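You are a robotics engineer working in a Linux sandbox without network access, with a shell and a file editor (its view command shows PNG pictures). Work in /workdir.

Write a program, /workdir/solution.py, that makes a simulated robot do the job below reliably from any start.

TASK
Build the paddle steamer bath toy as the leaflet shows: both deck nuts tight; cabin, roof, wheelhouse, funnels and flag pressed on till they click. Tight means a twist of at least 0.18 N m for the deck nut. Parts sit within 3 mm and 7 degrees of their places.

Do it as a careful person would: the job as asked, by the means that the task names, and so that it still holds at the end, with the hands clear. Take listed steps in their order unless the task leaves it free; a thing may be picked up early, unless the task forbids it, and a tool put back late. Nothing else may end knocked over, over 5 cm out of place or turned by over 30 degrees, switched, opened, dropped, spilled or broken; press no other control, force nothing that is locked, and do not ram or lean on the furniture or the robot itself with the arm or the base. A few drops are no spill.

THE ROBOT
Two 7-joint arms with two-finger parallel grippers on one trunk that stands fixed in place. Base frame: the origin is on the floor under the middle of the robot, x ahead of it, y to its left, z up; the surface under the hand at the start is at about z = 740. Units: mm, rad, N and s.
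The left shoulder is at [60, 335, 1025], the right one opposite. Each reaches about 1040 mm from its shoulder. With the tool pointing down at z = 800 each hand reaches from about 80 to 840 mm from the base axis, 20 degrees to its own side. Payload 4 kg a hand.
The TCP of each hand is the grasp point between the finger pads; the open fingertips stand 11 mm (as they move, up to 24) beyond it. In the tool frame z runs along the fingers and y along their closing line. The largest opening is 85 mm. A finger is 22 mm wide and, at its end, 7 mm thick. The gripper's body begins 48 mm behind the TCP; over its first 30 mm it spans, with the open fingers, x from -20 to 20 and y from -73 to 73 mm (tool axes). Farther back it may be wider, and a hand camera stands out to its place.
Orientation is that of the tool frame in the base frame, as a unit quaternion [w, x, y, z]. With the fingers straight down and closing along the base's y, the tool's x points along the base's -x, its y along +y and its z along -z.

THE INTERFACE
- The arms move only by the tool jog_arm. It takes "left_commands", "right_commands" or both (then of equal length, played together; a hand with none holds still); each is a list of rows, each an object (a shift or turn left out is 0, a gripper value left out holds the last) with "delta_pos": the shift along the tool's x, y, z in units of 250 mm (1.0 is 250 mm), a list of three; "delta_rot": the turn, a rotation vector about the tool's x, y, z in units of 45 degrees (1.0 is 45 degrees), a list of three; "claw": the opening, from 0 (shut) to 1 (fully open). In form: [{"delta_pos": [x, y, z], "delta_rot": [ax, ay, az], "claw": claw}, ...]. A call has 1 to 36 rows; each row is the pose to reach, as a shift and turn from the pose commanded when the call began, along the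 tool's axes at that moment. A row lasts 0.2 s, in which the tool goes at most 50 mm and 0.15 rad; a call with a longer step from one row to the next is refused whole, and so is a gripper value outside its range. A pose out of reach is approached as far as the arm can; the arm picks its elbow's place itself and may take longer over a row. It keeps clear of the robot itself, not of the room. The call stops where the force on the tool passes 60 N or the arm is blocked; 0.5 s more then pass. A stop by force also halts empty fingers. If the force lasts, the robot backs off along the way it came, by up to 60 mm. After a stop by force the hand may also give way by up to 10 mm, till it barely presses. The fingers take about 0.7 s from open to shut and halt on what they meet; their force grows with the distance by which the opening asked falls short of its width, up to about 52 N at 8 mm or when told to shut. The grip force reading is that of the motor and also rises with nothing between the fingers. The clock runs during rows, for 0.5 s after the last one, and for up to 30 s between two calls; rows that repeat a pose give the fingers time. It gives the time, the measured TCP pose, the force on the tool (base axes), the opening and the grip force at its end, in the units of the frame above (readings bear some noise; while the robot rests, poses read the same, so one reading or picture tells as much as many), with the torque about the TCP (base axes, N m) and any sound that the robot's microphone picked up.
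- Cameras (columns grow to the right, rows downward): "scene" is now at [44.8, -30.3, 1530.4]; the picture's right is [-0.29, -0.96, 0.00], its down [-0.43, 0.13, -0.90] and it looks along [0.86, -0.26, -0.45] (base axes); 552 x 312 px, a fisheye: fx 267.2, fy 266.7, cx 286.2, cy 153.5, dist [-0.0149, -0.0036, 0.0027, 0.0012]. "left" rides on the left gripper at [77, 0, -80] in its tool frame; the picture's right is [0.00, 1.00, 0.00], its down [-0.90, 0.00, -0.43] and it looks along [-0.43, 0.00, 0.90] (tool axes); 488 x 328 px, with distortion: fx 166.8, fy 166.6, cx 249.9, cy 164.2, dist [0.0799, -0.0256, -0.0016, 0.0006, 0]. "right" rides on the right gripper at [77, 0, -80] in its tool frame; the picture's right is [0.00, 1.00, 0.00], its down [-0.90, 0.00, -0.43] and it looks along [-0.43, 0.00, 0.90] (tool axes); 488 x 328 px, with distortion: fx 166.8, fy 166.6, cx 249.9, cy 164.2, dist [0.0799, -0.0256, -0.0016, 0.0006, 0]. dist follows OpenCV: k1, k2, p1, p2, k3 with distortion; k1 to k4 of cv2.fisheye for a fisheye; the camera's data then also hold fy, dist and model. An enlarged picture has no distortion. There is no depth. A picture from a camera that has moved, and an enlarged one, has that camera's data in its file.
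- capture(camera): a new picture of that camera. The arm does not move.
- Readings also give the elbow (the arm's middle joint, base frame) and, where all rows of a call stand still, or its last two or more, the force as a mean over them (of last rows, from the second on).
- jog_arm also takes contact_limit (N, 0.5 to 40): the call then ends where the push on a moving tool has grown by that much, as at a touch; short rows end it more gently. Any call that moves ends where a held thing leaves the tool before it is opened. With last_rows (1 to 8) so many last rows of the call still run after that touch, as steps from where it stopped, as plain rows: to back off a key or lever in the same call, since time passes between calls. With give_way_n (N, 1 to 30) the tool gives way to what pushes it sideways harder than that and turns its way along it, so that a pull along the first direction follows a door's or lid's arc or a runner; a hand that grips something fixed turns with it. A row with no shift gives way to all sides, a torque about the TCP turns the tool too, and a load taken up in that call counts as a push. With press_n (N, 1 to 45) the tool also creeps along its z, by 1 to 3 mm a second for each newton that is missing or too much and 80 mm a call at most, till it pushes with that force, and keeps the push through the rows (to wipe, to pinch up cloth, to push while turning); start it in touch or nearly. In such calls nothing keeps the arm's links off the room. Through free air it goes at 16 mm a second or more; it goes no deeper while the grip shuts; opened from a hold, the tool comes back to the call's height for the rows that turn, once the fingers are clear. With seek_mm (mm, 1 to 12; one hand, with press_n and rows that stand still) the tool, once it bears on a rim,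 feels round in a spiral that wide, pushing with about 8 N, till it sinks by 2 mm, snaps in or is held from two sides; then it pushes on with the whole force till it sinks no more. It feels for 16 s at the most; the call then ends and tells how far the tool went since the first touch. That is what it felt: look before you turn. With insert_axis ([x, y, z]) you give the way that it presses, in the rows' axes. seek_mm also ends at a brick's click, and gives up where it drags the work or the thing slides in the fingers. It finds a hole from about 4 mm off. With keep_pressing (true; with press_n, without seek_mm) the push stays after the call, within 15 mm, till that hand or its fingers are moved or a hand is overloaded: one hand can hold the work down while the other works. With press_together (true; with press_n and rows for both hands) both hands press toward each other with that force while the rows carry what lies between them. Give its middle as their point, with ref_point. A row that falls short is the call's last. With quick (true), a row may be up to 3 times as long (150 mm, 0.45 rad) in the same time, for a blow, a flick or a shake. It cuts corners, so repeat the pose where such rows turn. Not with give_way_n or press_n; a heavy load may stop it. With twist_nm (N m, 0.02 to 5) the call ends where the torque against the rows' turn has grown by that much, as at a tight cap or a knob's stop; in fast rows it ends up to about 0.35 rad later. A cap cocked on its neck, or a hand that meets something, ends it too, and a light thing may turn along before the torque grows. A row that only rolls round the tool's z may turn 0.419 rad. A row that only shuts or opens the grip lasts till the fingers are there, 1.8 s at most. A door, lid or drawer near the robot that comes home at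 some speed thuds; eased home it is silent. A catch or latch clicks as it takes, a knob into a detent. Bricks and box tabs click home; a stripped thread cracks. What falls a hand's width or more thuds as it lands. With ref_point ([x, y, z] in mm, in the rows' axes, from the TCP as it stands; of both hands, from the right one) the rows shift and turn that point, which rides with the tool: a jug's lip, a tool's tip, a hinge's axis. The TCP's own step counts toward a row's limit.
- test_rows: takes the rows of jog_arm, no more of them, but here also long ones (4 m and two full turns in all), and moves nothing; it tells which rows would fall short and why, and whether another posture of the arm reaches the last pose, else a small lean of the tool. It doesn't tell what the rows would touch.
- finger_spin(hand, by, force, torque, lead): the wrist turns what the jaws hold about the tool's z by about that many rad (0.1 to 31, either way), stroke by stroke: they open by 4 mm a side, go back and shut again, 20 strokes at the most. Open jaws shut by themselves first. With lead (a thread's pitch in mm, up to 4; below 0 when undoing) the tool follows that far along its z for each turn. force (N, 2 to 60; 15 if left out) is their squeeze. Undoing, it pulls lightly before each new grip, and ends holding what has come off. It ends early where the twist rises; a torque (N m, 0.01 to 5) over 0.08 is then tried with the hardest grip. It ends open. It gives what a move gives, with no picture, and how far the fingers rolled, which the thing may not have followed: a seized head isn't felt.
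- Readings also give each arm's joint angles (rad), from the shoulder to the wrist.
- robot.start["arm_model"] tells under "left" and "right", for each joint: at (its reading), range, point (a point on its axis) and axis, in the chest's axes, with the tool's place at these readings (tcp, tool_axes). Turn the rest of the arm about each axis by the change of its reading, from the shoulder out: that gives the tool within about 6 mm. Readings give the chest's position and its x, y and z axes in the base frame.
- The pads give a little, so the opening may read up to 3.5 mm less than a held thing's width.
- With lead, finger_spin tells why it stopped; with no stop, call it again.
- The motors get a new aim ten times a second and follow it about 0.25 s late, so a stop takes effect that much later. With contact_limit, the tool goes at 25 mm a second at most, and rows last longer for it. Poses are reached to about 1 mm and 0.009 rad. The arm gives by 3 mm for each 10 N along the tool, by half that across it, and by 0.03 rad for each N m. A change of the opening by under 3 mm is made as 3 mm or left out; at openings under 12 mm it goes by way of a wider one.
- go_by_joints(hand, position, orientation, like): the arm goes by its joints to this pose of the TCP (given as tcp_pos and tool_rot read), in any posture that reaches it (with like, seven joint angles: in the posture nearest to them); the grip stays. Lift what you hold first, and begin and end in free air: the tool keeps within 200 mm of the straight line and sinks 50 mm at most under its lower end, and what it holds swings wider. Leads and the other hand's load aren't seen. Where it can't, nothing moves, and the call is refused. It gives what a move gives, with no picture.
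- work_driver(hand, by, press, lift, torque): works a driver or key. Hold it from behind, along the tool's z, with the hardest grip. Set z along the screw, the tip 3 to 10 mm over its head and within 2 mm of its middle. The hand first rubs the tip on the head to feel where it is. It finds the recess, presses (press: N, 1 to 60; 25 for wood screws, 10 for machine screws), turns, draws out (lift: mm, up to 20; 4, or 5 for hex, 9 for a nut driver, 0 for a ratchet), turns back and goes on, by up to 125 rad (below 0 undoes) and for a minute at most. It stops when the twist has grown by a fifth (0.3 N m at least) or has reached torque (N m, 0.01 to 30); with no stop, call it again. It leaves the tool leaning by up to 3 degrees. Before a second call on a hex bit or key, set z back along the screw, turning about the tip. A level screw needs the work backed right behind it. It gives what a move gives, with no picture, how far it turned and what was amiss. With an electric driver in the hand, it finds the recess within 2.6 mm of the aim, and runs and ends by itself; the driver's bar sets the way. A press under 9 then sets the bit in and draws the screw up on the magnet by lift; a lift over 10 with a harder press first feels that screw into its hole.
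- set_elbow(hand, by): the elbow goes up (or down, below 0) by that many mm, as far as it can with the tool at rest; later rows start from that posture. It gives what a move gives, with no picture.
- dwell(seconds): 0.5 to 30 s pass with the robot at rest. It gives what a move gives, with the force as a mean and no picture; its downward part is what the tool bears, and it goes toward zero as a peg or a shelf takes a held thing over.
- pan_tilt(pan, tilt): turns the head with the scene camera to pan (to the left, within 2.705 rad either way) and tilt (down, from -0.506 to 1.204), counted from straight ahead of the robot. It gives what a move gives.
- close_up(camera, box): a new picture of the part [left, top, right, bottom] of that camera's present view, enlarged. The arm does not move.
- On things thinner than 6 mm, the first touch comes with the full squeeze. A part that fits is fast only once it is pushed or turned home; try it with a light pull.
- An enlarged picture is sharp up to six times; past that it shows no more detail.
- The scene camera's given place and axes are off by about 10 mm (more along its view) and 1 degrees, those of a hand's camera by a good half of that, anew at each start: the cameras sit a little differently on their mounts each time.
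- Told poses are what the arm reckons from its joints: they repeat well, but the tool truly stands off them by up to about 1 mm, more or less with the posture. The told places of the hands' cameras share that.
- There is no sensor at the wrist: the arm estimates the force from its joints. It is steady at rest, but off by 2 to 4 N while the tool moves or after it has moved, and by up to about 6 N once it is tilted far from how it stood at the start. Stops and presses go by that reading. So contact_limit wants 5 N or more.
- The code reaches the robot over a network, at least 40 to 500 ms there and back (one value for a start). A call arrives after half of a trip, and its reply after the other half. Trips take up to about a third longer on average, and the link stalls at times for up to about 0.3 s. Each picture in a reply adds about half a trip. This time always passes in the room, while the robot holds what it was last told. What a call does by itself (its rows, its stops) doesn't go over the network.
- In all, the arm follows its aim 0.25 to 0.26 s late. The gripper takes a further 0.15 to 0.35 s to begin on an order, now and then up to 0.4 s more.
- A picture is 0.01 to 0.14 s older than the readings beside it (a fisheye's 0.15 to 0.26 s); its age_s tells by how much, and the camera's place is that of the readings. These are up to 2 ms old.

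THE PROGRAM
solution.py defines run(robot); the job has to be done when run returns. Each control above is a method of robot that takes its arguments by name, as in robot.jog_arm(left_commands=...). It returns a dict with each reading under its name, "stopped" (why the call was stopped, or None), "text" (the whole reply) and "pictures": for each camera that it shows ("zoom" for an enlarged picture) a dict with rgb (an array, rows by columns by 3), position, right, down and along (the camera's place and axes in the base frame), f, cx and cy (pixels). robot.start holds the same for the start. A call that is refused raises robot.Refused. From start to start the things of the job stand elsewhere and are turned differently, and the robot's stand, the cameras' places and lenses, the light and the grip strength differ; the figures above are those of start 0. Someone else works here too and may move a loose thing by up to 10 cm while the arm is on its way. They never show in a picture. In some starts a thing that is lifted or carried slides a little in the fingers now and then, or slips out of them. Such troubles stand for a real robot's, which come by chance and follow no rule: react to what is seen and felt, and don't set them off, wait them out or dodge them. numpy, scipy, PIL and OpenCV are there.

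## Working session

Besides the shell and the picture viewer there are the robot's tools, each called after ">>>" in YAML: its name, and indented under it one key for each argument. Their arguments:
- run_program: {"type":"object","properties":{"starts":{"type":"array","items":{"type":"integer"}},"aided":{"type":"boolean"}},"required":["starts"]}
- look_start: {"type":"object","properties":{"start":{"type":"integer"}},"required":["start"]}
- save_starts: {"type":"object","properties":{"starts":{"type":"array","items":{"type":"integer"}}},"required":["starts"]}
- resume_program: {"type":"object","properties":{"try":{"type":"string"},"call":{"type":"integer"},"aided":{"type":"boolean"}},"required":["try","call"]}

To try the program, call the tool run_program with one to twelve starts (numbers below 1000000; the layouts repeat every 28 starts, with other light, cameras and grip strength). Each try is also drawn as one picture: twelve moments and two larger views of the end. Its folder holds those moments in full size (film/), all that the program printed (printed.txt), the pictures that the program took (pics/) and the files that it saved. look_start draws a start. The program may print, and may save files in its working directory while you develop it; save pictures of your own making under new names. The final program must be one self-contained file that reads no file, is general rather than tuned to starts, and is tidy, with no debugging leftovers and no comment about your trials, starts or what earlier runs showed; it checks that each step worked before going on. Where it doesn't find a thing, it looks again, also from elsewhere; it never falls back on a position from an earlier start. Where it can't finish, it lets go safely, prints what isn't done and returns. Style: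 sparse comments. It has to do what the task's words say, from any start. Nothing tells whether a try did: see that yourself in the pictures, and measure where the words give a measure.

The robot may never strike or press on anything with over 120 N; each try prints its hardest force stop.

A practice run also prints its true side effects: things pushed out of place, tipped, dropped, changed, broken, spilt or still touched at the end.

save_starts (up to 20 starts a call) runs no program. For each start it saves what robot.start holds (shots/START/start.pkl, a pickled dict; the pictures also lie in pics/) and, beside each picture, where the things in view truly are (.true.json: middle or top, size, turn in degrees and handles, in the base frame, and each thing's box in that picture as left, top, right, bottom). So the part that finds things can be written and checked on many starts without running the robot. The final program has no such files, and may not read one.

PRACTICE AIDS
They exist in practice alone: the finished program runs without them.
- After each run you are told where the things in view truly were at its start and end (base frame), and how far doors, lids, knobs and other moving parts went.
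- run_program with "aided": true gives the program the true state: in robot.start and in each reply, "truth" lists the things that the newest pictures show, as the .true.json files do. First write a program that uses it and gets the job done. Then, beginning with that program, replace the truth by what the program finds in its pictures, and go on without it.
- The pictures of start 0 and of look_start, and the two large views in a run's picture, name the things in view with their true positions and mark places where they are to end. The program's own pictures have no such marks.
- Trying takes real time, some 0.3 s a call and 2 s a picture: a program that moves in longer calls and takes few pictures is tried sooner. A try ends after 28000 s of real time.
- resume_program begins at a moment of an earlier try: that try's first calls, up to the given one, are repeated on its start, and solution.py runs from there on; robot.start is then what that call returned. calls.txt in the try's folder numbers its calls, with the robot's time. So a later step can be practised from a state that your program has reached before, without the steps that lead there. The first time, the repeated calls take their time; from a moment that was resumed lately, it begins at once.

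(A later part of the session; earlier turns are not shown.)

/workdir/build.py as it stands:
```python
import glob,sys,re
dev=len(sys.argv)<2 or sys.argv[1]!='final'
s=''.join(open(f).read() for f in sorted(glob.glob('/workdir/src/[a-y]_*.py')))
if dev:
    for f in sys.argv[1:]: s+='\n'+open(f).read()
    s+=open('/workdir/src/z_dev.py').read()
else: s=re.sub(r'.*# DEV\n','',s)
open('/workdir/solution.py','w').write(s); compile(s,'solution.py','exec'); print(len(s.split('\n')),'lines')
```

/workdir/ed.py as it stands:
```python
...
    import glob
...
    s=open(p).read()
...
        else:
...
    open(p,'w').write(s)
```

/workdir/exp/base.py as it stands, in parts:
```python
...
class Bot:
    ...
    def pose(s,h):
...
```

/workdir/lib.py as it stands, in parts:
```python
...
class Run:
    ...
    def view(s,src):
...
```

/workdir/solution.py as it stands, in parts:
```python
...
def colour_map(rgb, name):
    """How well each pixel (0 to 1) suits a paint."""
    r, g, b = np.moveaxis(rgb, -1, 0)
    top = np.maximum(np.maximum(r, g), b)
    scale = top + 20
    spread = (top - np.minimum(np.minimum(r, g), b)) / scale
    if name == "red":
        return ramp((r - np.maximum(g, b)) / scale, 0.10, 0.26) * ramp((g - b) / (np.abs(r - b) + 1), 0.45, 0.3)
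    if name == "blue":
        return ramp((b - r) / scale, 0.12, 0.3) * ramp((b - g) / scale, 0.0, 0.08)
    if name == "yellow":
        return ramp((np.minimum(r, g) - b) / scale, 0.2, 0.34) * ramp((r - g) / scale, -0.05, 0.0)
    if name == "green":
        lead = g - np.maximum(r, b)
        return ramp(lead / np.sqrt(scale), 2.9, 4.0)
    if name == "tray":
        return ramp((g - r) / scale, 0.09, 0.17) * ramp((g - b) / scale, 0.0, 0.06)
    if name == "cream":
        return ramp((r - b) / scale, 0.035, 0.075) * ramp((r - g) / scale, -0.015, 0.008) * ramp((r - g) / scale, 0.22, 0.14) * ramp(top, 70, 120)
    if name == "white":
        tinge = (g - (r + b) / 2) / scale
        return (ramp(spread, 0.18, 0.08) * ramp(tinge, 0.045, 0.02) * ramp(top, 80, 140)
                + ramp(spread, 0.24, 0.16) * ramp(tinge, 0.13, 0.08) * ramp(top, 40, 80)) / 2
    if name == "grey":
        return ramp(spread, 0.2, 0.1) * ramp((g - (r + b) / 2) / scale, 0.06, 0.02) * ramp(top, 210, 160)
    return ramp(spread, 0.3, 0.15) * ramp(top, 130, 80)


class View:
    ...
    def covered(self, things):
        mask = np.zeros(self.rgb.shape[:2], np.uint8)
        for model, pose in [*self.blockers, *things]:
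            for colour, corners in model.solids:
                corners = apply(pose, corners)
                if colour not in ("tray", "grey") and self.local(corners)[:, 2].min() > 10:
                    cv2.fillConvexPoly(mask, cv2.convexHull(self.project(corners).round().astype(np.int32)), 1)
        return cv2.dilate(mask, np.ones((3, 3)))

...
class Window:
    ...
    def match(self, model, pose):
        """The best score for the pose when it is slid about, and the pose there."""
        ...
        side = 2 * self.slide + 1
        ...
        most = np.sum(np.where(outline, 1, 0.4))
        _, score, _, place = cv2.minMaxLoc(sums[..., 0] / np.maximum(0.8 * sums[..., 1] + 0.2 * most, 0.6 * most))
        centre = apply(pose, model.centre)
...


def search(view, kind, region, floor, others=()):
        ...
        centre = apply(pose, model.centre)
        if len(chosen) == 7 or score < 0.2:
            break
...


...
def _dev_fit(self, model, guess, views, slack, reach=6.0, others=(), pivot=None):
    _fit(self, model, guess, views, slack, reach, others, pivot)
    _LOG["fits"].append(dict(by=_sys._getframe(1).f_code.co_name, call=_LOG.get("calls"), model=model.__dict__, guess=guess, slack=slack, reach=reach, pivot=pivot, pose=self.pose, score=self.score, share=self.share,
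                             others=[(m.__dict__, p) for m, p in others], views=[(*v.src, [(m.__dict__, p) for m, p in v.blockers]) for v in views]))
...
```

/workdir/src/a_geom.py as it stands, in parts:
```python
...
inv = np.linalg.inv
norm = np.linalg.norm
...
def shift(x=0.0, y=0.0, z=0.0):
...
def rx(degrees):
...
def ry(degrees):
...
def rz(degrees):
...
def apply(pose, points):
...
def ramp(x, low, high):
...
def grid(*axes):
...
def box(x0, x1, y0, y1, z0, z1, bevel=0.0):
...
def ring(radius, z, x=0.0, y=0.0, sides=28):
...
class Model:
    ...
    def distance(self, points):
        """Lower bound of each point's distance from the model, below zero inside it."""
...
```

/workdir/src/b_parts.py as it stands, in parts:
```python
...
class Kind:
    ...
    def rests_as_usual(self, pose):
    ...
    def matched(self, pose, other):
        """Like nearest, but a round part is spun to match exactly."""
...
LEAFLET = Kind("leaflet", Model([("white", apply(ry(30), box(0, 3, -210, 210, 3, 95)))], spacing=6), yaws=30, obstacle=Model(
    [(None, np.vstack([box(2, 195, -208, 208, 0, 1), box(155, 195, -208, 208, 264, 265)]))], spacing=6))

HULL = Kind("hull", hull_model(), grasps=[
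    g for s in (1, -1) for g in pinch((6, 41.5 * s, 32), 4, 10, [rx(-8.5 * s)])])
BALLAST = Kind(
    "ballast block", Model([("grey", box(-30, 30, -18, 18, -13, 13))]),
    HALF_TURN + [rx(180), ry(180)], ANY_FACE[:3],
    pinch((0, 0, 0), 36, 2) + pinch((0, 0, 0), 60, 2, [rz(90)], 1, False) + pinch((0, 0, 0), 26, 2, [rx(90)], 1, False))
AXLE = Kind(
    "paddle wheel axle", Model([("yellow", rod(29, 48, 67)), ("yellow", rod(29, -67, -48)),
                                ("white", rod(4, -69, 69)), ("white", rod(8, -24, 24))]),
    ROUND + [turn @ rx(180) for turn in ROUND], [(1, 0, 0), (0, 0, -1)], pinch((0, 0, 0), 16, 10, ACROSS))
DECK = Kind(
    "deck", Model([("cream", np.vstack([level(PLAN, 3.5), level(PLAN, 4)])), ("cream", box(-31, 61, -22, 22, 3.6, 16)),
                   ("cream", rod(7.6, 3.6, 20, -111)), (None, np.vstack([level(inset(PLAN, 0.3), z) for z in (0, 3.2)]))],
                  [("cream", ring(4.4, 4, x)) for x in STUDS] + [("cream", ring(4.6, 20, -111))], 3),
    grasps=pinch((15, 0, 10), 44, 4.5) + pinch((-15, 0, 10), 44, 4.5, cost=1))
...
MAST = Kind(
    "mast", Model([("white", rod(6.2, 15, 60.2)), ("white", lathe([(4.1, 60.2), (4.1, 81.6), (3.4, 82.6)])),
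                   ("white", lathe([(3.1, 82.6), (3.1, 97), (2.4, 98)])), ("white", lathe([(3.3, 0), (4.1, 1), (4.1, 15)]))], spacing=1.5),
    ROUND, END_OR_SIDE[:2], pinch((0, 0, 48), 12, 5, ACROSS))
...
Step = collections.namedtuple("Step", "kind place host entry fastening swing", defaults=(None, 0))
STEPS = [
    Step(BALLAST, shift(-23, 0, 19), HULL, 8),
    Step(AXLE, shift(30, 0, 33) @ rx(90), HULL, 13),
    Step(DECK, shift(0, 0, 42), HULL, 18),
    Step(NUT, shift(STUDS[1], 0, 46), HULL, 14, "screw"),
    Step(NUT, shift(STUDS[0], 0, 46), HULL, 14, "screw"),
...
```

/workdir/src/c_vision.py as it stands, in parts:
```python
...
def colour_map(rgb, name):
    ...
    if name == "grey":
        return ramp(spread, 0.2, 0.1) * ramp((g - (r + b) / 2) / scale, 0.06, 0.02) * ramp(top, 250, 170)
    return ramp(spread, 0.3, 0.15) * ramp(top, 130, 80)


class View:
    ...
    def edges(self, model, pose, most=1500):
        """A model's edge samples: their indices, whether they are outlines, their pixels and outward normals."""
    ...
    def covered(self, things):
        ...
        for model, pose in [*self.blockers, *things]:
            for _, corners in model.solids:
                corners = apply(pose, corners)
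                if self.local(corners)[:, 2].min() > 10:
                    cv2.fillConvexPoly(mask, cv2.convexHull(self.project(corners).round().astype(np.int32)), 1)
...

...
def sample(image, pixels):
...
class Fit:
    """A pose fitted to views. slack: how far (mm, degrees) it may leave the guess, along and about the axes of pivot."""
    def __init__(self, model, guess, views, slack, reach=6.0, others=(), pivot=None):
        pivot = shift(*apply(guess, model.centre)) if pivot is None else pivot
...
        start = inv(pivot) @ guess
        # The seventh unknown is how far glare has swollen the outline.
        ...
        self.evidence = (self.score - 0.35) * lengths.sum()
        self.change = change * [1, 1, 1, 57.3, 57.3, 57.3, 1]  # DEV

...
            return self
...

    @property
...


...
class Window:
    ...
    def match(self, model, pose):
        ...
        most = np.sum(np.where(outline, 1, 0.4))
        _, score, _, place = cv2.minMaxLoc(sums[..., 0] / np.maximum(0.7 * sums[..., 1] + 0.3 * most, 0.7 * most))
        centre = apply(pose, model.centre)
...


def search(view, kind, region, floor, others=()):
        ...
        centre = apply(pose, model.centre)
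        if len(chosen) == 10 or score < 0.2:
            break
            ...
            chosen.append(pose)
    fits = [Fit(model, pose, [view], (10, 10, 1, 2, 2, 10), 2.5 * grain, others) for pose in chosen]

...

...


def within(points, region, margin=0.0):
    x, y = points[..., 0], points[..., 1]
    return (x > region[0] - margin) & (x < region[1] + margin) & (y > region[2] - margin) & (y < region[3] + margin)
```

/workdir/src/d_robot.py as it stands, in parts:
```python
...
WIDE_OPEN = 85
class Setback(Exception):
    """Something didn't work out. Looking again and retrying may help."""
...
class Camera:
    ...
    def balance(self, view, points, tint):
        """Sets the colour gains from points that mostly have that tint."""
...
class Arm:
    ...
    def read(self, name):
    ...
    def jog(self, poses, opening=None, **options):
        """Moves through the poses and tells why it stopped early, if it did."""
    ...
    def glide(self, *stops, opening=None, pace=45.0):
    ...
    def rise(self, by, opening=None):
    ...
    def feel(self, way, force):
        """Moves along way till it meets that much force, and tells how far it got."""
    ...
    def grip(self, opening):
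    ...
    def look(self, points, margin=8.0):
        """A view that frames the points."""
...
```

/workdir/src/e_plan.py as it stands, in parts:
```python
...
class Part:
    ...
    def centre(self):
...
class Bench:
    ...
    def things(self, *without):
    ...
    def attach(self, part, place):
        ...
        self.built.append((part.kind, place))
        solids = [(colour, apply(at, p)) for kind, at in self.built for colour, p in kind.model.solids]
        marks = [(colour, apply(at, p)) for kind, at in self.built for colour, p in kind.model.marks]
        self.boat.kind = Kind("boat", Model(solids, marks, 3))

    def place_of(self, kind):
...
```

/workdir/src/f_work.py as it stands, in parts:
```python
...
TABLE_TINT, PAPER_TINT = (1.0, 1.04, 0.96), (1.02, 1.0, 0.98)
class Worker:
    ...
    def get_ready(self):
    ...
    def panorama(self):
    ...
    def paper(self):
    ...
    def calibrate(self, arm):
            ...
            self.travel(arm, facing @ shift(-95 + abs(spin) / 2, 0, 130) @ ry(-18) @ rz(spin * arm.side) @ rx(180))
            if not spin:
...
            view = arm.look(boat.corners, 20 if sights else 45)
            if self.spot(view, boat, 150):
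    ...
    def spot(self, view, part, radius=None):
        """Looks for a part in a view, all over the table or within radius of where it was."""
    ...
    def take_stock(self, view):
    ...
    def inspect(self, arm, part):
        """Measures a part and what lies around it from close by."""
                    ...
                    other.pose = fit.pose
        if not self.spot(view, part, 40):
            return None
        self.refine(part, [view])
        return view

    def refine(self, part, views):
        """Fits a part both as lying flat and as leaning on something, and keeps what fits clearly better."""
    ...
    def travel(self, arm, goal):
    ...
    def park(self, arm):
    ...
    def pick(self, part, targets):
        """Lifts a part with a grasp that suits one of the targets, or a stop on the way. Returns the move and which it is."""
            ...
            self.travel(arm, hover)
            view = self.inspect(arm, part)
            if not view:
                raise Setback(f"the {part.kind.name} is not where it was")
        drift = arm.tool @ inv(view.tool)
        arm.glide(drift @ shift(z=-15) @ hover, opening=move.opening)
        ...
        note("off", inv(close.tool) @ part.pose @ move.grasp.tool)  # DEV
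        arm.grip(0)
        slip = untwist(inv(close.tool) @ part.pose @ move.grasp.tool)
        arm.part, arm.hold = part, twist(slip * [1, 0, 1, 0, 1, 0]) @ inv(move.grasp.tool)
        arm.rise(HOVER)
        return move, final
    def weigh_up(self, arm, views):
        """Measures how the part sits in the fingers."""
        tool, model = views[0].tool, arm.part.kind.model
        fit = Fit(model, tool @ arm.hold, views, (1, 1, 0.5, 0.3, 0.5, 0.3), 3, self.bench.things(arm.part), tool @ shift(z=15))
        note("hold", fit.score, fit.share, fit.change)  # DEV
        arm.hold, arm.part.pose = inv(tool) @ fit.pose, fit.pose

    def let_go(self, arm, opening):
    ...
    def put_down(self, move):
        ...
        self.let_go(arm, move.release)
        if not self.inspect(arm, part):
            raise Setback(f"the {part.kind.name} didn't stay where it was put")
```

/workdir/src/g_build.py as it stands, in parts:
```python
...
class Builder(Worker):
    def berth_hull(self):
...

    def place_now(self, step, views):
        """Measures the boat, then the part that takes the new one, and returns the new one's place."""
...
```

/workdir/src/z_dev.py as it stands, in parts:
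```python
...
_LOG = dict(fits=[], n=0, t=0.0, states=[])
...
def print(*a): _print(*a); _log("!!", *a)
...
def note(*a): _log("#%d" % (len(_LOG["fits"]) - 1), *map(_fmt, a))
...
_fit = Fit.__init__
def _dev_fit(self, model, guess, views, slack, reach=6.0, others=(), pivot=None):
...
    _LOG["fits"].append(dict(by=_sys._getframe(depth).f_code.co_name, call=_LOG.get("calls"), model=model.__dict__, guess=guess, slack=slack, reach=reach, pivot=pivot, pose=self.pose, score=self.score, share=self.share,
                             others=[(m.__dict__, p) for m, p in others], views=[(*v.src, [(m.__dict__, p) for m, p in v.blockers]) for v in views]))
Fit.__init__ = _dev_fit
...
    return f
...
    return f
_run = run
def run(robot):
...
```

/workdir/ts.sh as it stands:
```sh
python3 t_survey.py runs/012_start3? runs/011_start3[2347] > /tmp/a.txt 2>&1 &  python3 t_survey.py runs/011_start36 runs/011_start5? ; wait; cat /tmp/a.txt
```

View /workdir/pics/m.png

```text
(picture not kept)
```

```bash
cd /workdir && python3 - <<'EOF'
def sub(p,pairs):
    s=open(p).read()
    for a,b in pairs:
        assert a in s,(p,a)
        s=s.replace(a,b)
    open(p,'w').write(s)
open('ed.py','w').write('''def sub(p,*pairs):
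    import glob
    p=glob.glob('/workdir/src/'+p+'_*.py')[0] if len(p)==1 else p
    s=open(p).read()
    for a,b in zip(pairs[::2],pairs[1::2]):
        if isinstance(a,tuple):
            i=s.index(a[0]); j=s.index(a[1],i+1) if a[1] else len(s); s=s[:i]+b+s[j:]
        else:
            assert a in s,(p,a)
            s=s.replace(a,b)
    open(p,'w').write(s)
''')
from ed import sub
sub('c','''        pivot = shift(*apply(guess, model.centre)) if pivot is None else pivot
''','''        pivot = shift(*apply(guess, model.centre)) if pivot is None else pivot
        self.task = model, views, slack, reach, others, pivot
''','''        self.change = change * [1, 1, 1, 57.3, 57.3, 57.3, 1]  # DEV
''','''        self.change = change * [1, 1, 1, 57.3, 57.3, 57.3, 1]  # DEV

    def improved(self, nudges, enough=0.8):
        """Starts afresh from nudged poses (in the pivot's axes) for as long as that fits clearly better."""
        model, views, slack, reach, others, pivot = self.task
        if self.score >= enough:
            return self
        best = max((Fit(model, pivot @ nudge @ inv(pivot) @ self.pose, views, slack, reach, others, pivot) for nudge in nudges),
                   key=lambda fit: fit.merit)
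        return best.improved(nudges, enough) if best.merit > self.merit + 0.03 else self

    @property
    def merit(self):
        return self.score * (0.6 + 0.4 * self.share) * ramp(self.share, 0, 0.15)
''',
'''if colour not in ("tray", "grey") and self.local''','if self.local','for colour, corners in model.solids:\n                corners = apply','for _, corners in model.solids:\n                corners = apply',
'0.8 * sums[..., 1] + 0.2 * most, 0.6 * most','0.7 * sums[..., 1] + 0.3 * most, 0.7 * most',
'ramp(top, 210, 160)','ramp(top, 250, 170)',
'len(chosen) == 7','len(chosen) == 10',
('    fits = [Fit(model, pose, [view], (10, 10, 1, 2','\n\ndef within'),'''    fits = [Fit(model, pose, [view], (10, 10, 1, 2, 2, 10), 2.5 * grain, others) for pose in chosen]

    def weight(fit):
        pixels = view.edges(model, fit.pose, 200)[2]
        unexplained = 1 - sample(hidden.astype(np.float32), pixels[None]).mean()
        return fit.evidence * (0.3 + unexplained) * (1.25 if kind.rests_as_usual(fit.pose) else 1)

    nudges = [shift(*offset) for offset in ring(3 * grain, 0, sides=6)]
    return max((fit.improved(nudges) for fit in sorted(fits, key=weight)[-3:]), key=weight, default=None)
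''')
sub('z','''    _LOG["fits"].append(dict(by=_sys._getframe(1).f_code.co_name,''','''    if _sys._getframe(1).f_code.co_name not in ("search", "<listcomp>", "<genexpr>"): _keep(self, 2)
def _keep(self, depth=1):
    model, views, slack, reach, others, pivot = self.task; guess = self.guess
    _LOG["fits"].append(dict(by=_sys._getframe(depth).f_code.co_name,''','''    _fit(self, model, guess, views, slack, reach, others, pivot)
''','''    _fit(self, model, guess, views, slack, reach, others, pivot); self.guess = guess
''','''Fit.__init__ = _dev_fit
''','''Fit.__init__ = _dev_fit
_improved = Fit.improved
def _dev_improved(self, *a):
    f = _improved(self, *a)
    if f is not self and _sys._getframe(1).f_code.co_name not in ("improved", "<genexpr>"): _keep(f, 2)
    return f
Fit.improved = _dev_improved
_search = search
def search(*a):
    f = _search(*a)
    if f: _keep(f)
    return f
''')
EOF
sh ts.sh
```

```text
runs/011_start36 [ 504. 1080. -576.  594.] 13s leafl 0.84|tray 0.95|tray 0.60|deck 0.74|axle 0.79|cabin 0.51|roof 0.81|mast 0.87|block 0.66|rudde 0.96|funne 0.76|funne 0.69|wheel 0.97|flag 0.56|nut 0.96|nut 0.94|baske 0.79
   far: [] missing []
runs/011_start56 [ 504. 1080. -572.  598.] 10s leafl 0.77|tray 0.91|tray 0.69|deck 0.79|axle 0.84|cabin 0.49|roof 0.87|mast 0.64|block 0.38|rudde 0.81|funne 0.78|funne 0.64|wheel 0.92|flag 0.54|nut 0.96|nut 0.95|baske 0.82
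   far: [('mast', [346.0, 662.0, -4.0])] missing ['ballast block']
runs/011_start57 [ 504. 1080. -524.  650.] 14s leafl 0.69|tray 0.71|tray 0.62|deck 0.69|axle 0.84|cabin 0.61|roof 0.84|mast 0.62|block 0.85|rudde 0.86|funne 0.80|funne 0.65|wheel 0.94|flag 0.59|nut 0.89|nut 0.85|baske 0.76
   far: [('mast', [322.0, 681.0, -4.0])] missing []
runs/011_start58 [ 504. 1080. -576.  596.] 13s leafl 0.74|tray 0.69|tray 0.62|deck 0.53|axle 0.79|cabin 0.61|roof 0.85|mast 0.80|block 0.53|rudde 0.97|funne 0.81|funne 0.76|wheel 0.91|flag 0.60|nut 0.94|nut 0.93|baske 0.76
   far: [] missing []
runs/011_start59 [ 504. 1080. -476.  694.] 12s leafl 0.85|tray 0.83|tray 0.59|deck 0.78|axle 0.72|cabin 0.56|roof 0.83|mast 0.83|block 0.67|rudde 0.94|funne 0.73|funne 0.64|wheel 0.94|flag 0.57|nut 0.95|nut 0.94|baske 0.66
   far: [('rudder', [-9.0, 6.0, 18.0]), ('wheelhouse', [5.0, 1.0, -0.0]), ('flag', [6.0, -3.0, -0.0])] missing []
runs/012_start35 [ 504. 1080. -576.  598.] 12s leafl 0.78|tray 0.75|tray 0.59|deck 0.82|axle 0.85|cabin 0.61|roof 0.87|mast 0.84|block 0.63|rudde 0.88|funne 0.65|funne 0.62|wheel 0.89|flag 0.42|nut 0.94|nut 0.92|baske 0.73
   far: [('rudder', [4.0, -3.0, -2.0])] missing []
runs/012_start38 [ 504. 1080. -628.  546.] 13s leafl 0.76|tray 0.73|tray 0.61|deck 0.75|axle 0.77|cabin 0.60|roof 0.80|mast 0.65|block 0.79|rudde 0.92|funne 0.79|funne 0.98|wheel 0.85|flag 0.65|nut 0.94|nut 0.84|baske 0.67
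   far: [('mast', [284.0, 610.0, -4.0])] missing []
runs/011_start32 [ 504. 1080. -626.  546.] 14s leafl 0.80|tray 0.76|tray 0.56|deck 0.53|axle 0.83|cabin 0.67|roof 0.80|mast 0.78|block 0.73|rudde 0.84|funne 0.84|funne 0.76|wheel 0.69|flag 0.64|nut 0.94|nut 0.94|baske 0.77
   far: [] missing []
runs/011_start33 [ 504. 1080. -476.  698.] 11s leafl 0.81|tray 0.77|tray 0.60|deck 0.79|axle 0.75|cabin 0.54|roof 0.87|mast 0.79|block 0.72|rudde 0.96|funne 0.75|funne 0.66|wheel 0.92|flag 0.52|nut 0.94|nut 0.94|baske 0.70
   far: [('flag', [10.0, 8.0, 1.0])] missing []
runs/011_start34 [ 504. 1080. -576.  598.] 12s leafl 0.79|tray 0.80|tray 0.63|deck 0.74|axle 0.82|cabin 0.59|roof 0.81|mast 0.84|block 0.74|rudde 0.96|funne 0.67|funne 0.65|wheel 0.91|flag 0.65|nut 0.94|nut 0.93|baske 0.77
   far: [] missing []
runs/011_start37 [ 504. 1080. -624.  548.] 11s leafl 0.79|tray 0.77|tray 0.83|deck 0.79|axle 0.74|cabin 0.55|roof 0.83|mast 0.83|block 0.65|rudde 0.99|funne 0.83|funne 0.70|wheel 0.73|flag 0.75|nut 0.97|nut 0.92|baske 0.72
   far: [] missing []
```

```bash
cd /workdir && python3 - <<'EOF'
from ed import sub
sub('b','box(2, 195, -208, 208, 0, 1), box(155, 195, -208, 208, 264, 265)','box(2, 195, -217, 217, 0, 1), box(155, 195, -217, 217, 264, 265)',
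'Step(BALLAST, shift(-23, 0, 19), HULL, 8)','Step(BALLAST, shift(-23, 0, 18), HULL, 9)',
'rx(90), HULL, 13)','rx(90), HULL, 38)')
sub('e','''        solids = [(colour, apply(at, p)) for kind, at in self.built for colour, p in kind.model.solids]
''','''        # Parts with play say nothing about where the boat is.
        solids = [(None if kind in (AXLE, BALLAST) else colour, apply(at, p)) for kind, at in self.built for colour, p in kind.model.solids]
''')
sub('f','''            if not spin:
                arm.camera.balance(arm.look(self.paper()), self.paper(), PAPER_TINT)
''','''            if not sights:
                table = grid(boat.centre[0] + np.arange(-150, 150, 8), boat.centre[1] + np.arange(-150, 150, 8), [bench.top])
                arm.camera.balance(arm.look(table), table[HULL.model.distance(apply(inv(boat.pose), table)) > 50], TABLE_TINT)
''',
'''        if not self.spot(view, part, 40):
            return None
        self.refine''','''        if not self.spot(view, part, 40):
            view = arm.look(part.corners, 170)
            if not self.spot(view, part, 160):
                part.pose = None
                raise Setback(f"the {part.kind.name} is not where it was")
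        self.refine''',
'''            view = self.inspect(arm, part)
            if not view:
                raise Setback(f"the {part.kind.name} is not where it was")
''','''            view = self.inspect(arm, part)
''',
'''        if not self.inspect(arm, part):
            raise Setback(f"the {part.kind.name} didn't stay where it was put")
''','''        self.inspect(arm, part)
''',
'''tool @ shift(z=15))
''','''tool @ shift(z=15))
        fit = fit.improved([shift(4), shift(-4), shift(z=4), shift(z=-4), ry(8), ry(-8)], 0.7)
''',
'''        arm.grip(0)
''','''        arm.grip(0)
        if abs(arm.opening - move.grasp.width) > 4 or arm.opening < 2:
            raise Setback(f"the fingers missed the {part.kind.name}")
''')
s=open('src/g_build.py').read()
s=s[:s.index('    def place_now')]+'''    def sight_boat(self, arm, slack=4.0):
        bench, boat = self.bench, self.bench.boat
        if arm.part:
            arm.part.pose = arm.tool @ arm.hold
        view = arm.look(boat.corners)
        fit = Fit(boat.kind.model, boat.pose, [view], (slack, slack, 1.5, 0.3, 0.3, slack / 2), 5, bench.things(boat))
        fit = fit.improved([shift(*offset) for offset in ring(7, 0, sides=6)] + [rz(4), rz(-4)], 0.6)
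        note("sight", fit.score, fit.share, fit.change, fit.pose)  # DEV
        boat.pose = fit.pose
        return view

    def place_now(self, step, views):
        """Measures the boat, then the part that takes the new one, and returns the new one's place."""
        bench = self.bench
        others = bench.things(bench.boat)
        fit = Fit(bench.boat.kind.model, bench.boat.pose, views, (0.5, 0.5, 0.4, 0.1, 0.1, 0.2), 2, others)
        note("boat", fit.score, fit.share, fit.change)  # DEV
        bench.boat.pose = fit.pose
        others += [(kind.model, fit.pose @ place) for kind, place in bench.built if kind is not step.host]
        host = fit.pose @ bench.place_of(step.host)
        tilt = 1.5 if step.host is MAST else 0.05
        fit = Fit(step.host.model, host, views, (0.3, 0.3, 0.1, tilt, tilt, 0.3), 3 if step.host is MAST else 1.5, others, host)
        note("host", fit.score, fit.share, fit.change)  # DEV
        return fit.pose @ inv(bench.place_of(step.host)) @ step.place

    def line_up(self, arm, step, turn):
        part, gap = arm.part, 3
        for _ in range(5):
            part.pose = arm.tool @ arm.hold
            boat = apply(self.bench.boat.pose, self.bench.boat.kind.model.points)
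            near = boat[norm(boat[:, :2] - part.centre[:2], axis=1) < 75]
            views = [arm.look(np.vstack([part.corners, part.corners - [0, 0, 12]])), arm.look(near)]
            self.weigh_up(arm, views[:1])
            goal = part.kind.matched(self.place_now(step, views) @ turn, part.pose)
            goal = shift(z=step.entry + gap) @ goal
            error = apply(goal, part.kind.model.corners) - part.corners
            note("error", error.mean(0), np.abs(error).max(0))  # DEV
            if norm(error.mean(0)[:2]) < 0.25 and abs(error.mean(0)[2]) < 2:
                break
            tool = goal @ inv(part.pose) @ arm.tool
            arm.glide(shift(z=12) @ tool, tool, pace=6)
        return step.entry + gap - error.mean(0)[2]

    def press(self, arm):
        self.link.heard = ""
        base = arm.read("wrist_force")[2]
        for _ in range(12):
            arm.jog([shift(z=-1) @ arm.tool] + [shift(z=-2) @ arm.tool] * 2)
            if "click" in self.link.heard or arm.read("wrist_force")[2] > 48:
                break
        return "click" in self.link.heard

    def install(self, step):
        bench = self.bench
        part = next(p for p in bench.loose if p.kind is step.kind)
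        if part.pose is None:
            for arm in self.arms:
                self.park(arm)
            self.take_stock(self.head.view(self.panorama()))
        for _ in range(4):
            seat = bench.boat.pose @ step.place
            move, final = self.pick(part, [(seat @ rz(a), 2 * bool(a) + abs(a) / 180) for a in range(-step.swing, step.swing + 1, 15)])
            if final:
                break
            self.put_down(move)
        arm = move.arm
        aside = shift(*(-100 * bench.boat.pose[:3, 1] if step.kind is DECK else [0]))
        self.travel(arm, aside @ shift(z=step.entry + 30) @ move.target @ inv(arm.hold))
        self.sight_boat(arm)
        if step.kind is DECK:
            arm.glide(inv(aside) @ arm.tool, pace=20)
        depth = self.line_up(arm, step, inv(seat) @ move.target)
        left = depth - arm.feel([0, 0, -depth - 3], 8)
        note("LEFT", step.kind.name, left)  # DEV
        axis = (-arm.tool[2, :3]).tolist()
        if left > step.entry - 1.5 and step.fastening != "screw":
            arm.jog([arm.tool] * 3, press_n=10, seek_mm=3, insert_axis=axis)
        if step.fastening == "click":
            self.press(arm)
        if step.fastening == "screw":
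            for _ in range(6):
                reply = self.link("finger_spin", hand=arm.name, by=9, force=30, torque=0.08, lead=3)
                arm.look(part.corners, 40)
                if reply["stopped"] or "twist" in reply["text"]:
                    break
            arm.grip(0)
            arm.jog([arm.tool] * 4 + [arm.tool @ rz(3 * i) for i in range(1, 31)], press_n=25, twist_nm=0.28)
            note("torque", arm.read("ft_torque"), arm.tool)  # DEV
        part.pose = arm.tool @ arm.hold
        arm.look(part.corners, 20)
        self.let_go(arm, move.release)
        self.sight_boat(arm)
        views = [arm.look(part.corners, 20)]
        seat = self.place_now(step, views)
        fit = Fit(part.kind.model, part.pose, views, (1, 1, 3, 1, 1, 5), 4, bench.things(part))
        note("RESULT", step.kind.name, fit.score, fit.share, inv(seat) @ part.kind.matched(fit.pose, seat))  # DEV
        bench.attach(part, step.place)


def run(robot):
    builder = Builder(robot)
    builder.get_ready()
    builder.berth_hull()
    for step in STEPS:
        for _ in range(3):
            try:
                builder.install(step)
                break
            except Setback as setback:
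                print(setback)
                for arm in builder.arms:
                    if arm.tool[2, 3] < 990:
                        arm.grip(min(arm.opening + 10, WIDE_OPEN))
                        if arm.part:
                            arm.part.pose = None
                        arm.part = None
                        arm.rise(50)
                        arm.grip(WIDE_OPEN)
        else:
            return
'''
open('src/g_build.py','w').write(s)
EOF
python3 build.py
```

```text
1501 lines
```

>>> run_program:
  starts: [35,38,36]

```text
start 35: the program ran to its end; ended at 970 s after 409 calls; force stops 0; side effects: none; picture: runs/014_start35/film.png
truly, at the start (base frame, mm): steamer hull middle [676.0, 31.0, 770.0], turned 178.0 degrees; ballast block middle [583.0, 174.0, 753.0], turned 72.0 degrees; paddle wheel axle middle [728.0, 278.0, 773.0], turned -87.0 degrees; steamer deck middle [676.0, 387.0, 754.0], turned 3.0 degrees; steamer mast middle [725.0, -398.0, 793.0], turned -90.0 degrees; lookout basket middle [590.0, -311.0, 751.0], turned 160.0 degrees; steamer rudder middle [598.0, -396.0, 771.0], turned 0.0 degrees; deck nut middle [577.0, -228.0, 752.0], turned -90.0 degrees; deck nut middle [582.0, -145.0, 748.0], turned 34.0 degrees; steamer cabin middle [788.0, -258.0, 762.0], turned -90.0 degrees; cabin roof middle [705.0, -258.0, 754.0], turned -90.0 degrees; steamer wheelhouse middle [793.0, -370.0, 757.0], turned -90.0 degrees; steamer funnel middle [674.0, -368.0, 755.0], turned 65.0 degrees; steamer funnel middle [625.0, -207.0, 755.0], turned 88.0 degrees; mast flag middle [642.0, -152.0, 744.0], turned 89.0 degrees; green toy tray middle [685.0, -310.0, 760.0], turned -90.0 degrees
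truly, at the end (base frame, mm): steamer hull middle [642.0, 11.0, 770.0], turned -121.0 degrees; ballast block middle [657.0, 37.0, 758.0], turned -121.0 degrees; paddle wheel axle middle [629.0, -8.0, 773.0], turned -121.0 degrees; steamer deck middle [646.0, 18.0, 792.0], turned -121.0 degrees; steamer mast middle [726.0, -398.0, 793.0], turned -90.0 degrees; lookout basket middle [591.0, -311.0, 751.0], turned 160.0 degrees; steamer rudder middle [599.0, -395.0, 771.0], turned 0.0 degrees; deck nut middle [672.0, 96.0, 795.0], turned 133.0 degrees; deck nut middle [594.0, -70.0, 795.0], turned -15.0 degrees; steamer cabin middle [622.0, 15.0, 810.0], turned -123.0 degrees; cabin roof middle [618.0, 18.0, 832.0], turned -123.0 degrees; steamer wheelhouse middle [633.0, 48.0, 847.0], turned -123.0 degrees; steamer funnel middle [612.0, 20.0, 855.0], turned -156.0 degrees; steamer funnel middle [626.0, -207.0, 755.0], turned 88.0 degrees; mast flag middle [642.0, -152.0, 744.0], turned 89.0 degrees; paddle steamer leaflet middle [959.0, 61.0, 873.0], turned -91.0 degrees
there is no clear grasp on the funnel
there is no clear grasp on the funnel
there is no clear grasp on the funnel

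start 38: the program ran to its end; ended at 158 s after 62 calls; force stops 0; side effects: none; picture: runs/014_start38/film.png
truly, at the start (base frame, mm): steamer hull middle [702.0, -10.0, 770.0], turned -92.0 degrees; ballast block middle [572.0, 209.0, 757.0], turned 89.0 degrees; paddle wheel axle middle [731.0, 236.0, 773.0], turned -85.0 degrees; steamer deck middle [676.0, 343.0, 754.0], turned 5.0 degrees; steamer mast middle [725.0, -448.0, 793.0], turned -90.0 degrees; lookout basket middle [591.0, -313.0, 751.0], turned 180.0 degrees; steamer rudder middle [596.0, -378.0, 749.0], turned -117.0 degrees; deck nut middle [665.0, -453.0, 752.0], turned -133.0 degrees; deck nut middle [576.0, -259.0, 752.0], turned -108.0 degrees; steamer cabin middle [788.0, -308.0, 762.0], turned -90.0 degrees; cabin roof middle [705.0, -308.0, 754.0], turned -90.0 degrees; steamer wheelhouse middle [781.0, -395.0, 757.0], turned 147.0 degrees; steamer funnel middle [640.0, -206.0, 751.0], turned 146.0 degrees; steamer funnel middle [635.0, -334.0, 766.0], turned -90.0 degrees; mast flag middle [650.0, -390.0, 755.0], turned 0.0 degrees; green toy tray middle [685.0, -360.0, 760.0], turned -90.0 degrees
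truly, at the end (base frame, mm): steamer hull middle [597.0, -19.0, 770.0], turned -105.0 degrees; ballast block middle [572.0, 209.0, 757.0], turned 89.0 degrees; paddle wheel axle middle [731.0, 236.0, 773.0], turned -85.0 degrees; steamer deck middle [676.0, 343.0, 754.0], turned 5.0 degrees; steamer mast middle [725.0, -448.0, 793.0], turned -90.0 degrees; lookout basket middle [591.0, -313.0, 751.0], turned 180.0 degrees; steamer rudder middle [596.0, -378.0, 749.0], turned -117.0 degrees; deck nut middle [665.0, -453.0, 752.0], turned -133.0 degrees; deck nut middle [576.0, -259.0, 752.0], turned -108.0 degrees; steamer cabin middle [788.0, -308.0, 762.0], turned -90.0 degrees; cabin roof middle [705.0, -308.0, 754.0], turned -90.0 degrees; steamer wheelhouse middle [781.0, -395.0, 757.0], turned 147.0 degrees; steamer funnel middle [640.0, -206.0, 751.0], turned 146.0 degrees; steamer funnel middle [635.0, -334.0, 766.0], turned -90.0 degrees; mast flag middle [650.0, -390.0, 755.0], turned 0.0 degrees; grey toy tray middle [681.0, 292.0, 745.0], turned -85.0 degrees
there is no clear grasp on the ballast block
there is no clear grasp on the ballast block
there is no clear grasp on the ballast block

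start 36: the program ran to its end; ended at 1052 s after 515 calls; force stops 0; side effects: none; picture: runs/014_start36/film.png
truly, at the start (base frame, mm): steamer hull middle [674.0, -4.0, 770.0], turned 168.0 degrees; ballast block middle [568.0, 174.0, 753.0], turned -63.0 degrees; paddle wheel axle middle [745.0, 217.0, 771.0], turned 164.0 degrees; steamer deck middle [684.0, 382.0, 754.0], turned 0.0 degrees; steamer mast middle [721.0, -398.0, 793.0], turned -91.0 degrees; lookout basket middle [592.0, -343.0, 751.0], turned 72.0 degrees; steamer rudder middle [675.0, -399.0, 749.0], turned 135.0 degrees; deck nut middle [589.0, -135.0, 748.0], turned -26.0 degrees; deck nut middle [581.0, -210.0, 752.0], turned 112.0 degrees; steamer cabin middle [880.0, -299.0, 758.0], turned -81.0 degrees; cabin roof middle [704.0, -258.0, 754.0], turned -91.0 degrees; steamer wheelhouse middle [783.0, -285.0, 757.0], turned 108.0 degrees; steamer funnel middle [645.0, -240.0, 755.0], turned 14.0 degrees; steamer funnel middle [712.0, -343.0, 755.0], turned -110.0 degrees; mast flag middle [673.0, -344.0, 748.0], turned 81.0 degrees; green toy tray middle [683.0, -310.0, 760.0], turned -91.0 degrees
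truly, at the end (base frame, mm): steamer hull middle [721.0, 14.0, 770.0], turned -120.0 degrees; ballast block middle [736.0, 41.0, 758.0], turned 60.0 degrees; paddle wheel axle middle [709.0, -4.0, 773.0], turned 60.0 degrees; steamer deck middle [726.0, 22.0, 792.0], turned -120.0 degrees; steamer mast middle [625.0, 152.0, 746.0], turned -178.0 degrees; lookout basket middle [733.0, -341.0, 751.0], turned -64.0 degrees; steamer rudder middle [675.0, -399.0, 749.0], turned 135.0 degrees; deck nut middle [674.0, -67.0, 796.0], turned -32.0 degrees; deck nut middle [700.0, 148.0, 748.0], turned -11.0 degrees; steamer cabin middle [619.0, 49.0, 766.0], turned 90.0 degrees; cabin roof middle [658.0, 40.0, 805.0], turned -96.0 degrees; steamer wheelhouse middle [678.0, 127.0, 754.0], turned 34.0 degrees; steamer funnel middle [646.0, -43.0, 798.0], turned 173.0 degrees; steamer funnel middle [547.0, -80.0, 751.0], turned -46.0 degrees; mast flag middle [673.0, -344.0, 748.0], turned 81.0 degrees; green toy tray middle [683.0, -310.0, 760.0], turned -91.0 degrees
there is no clear grasp on the lookout basket
there is no clear grasp on the lookout basket
there is no clear grasp on the lookout basket
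```

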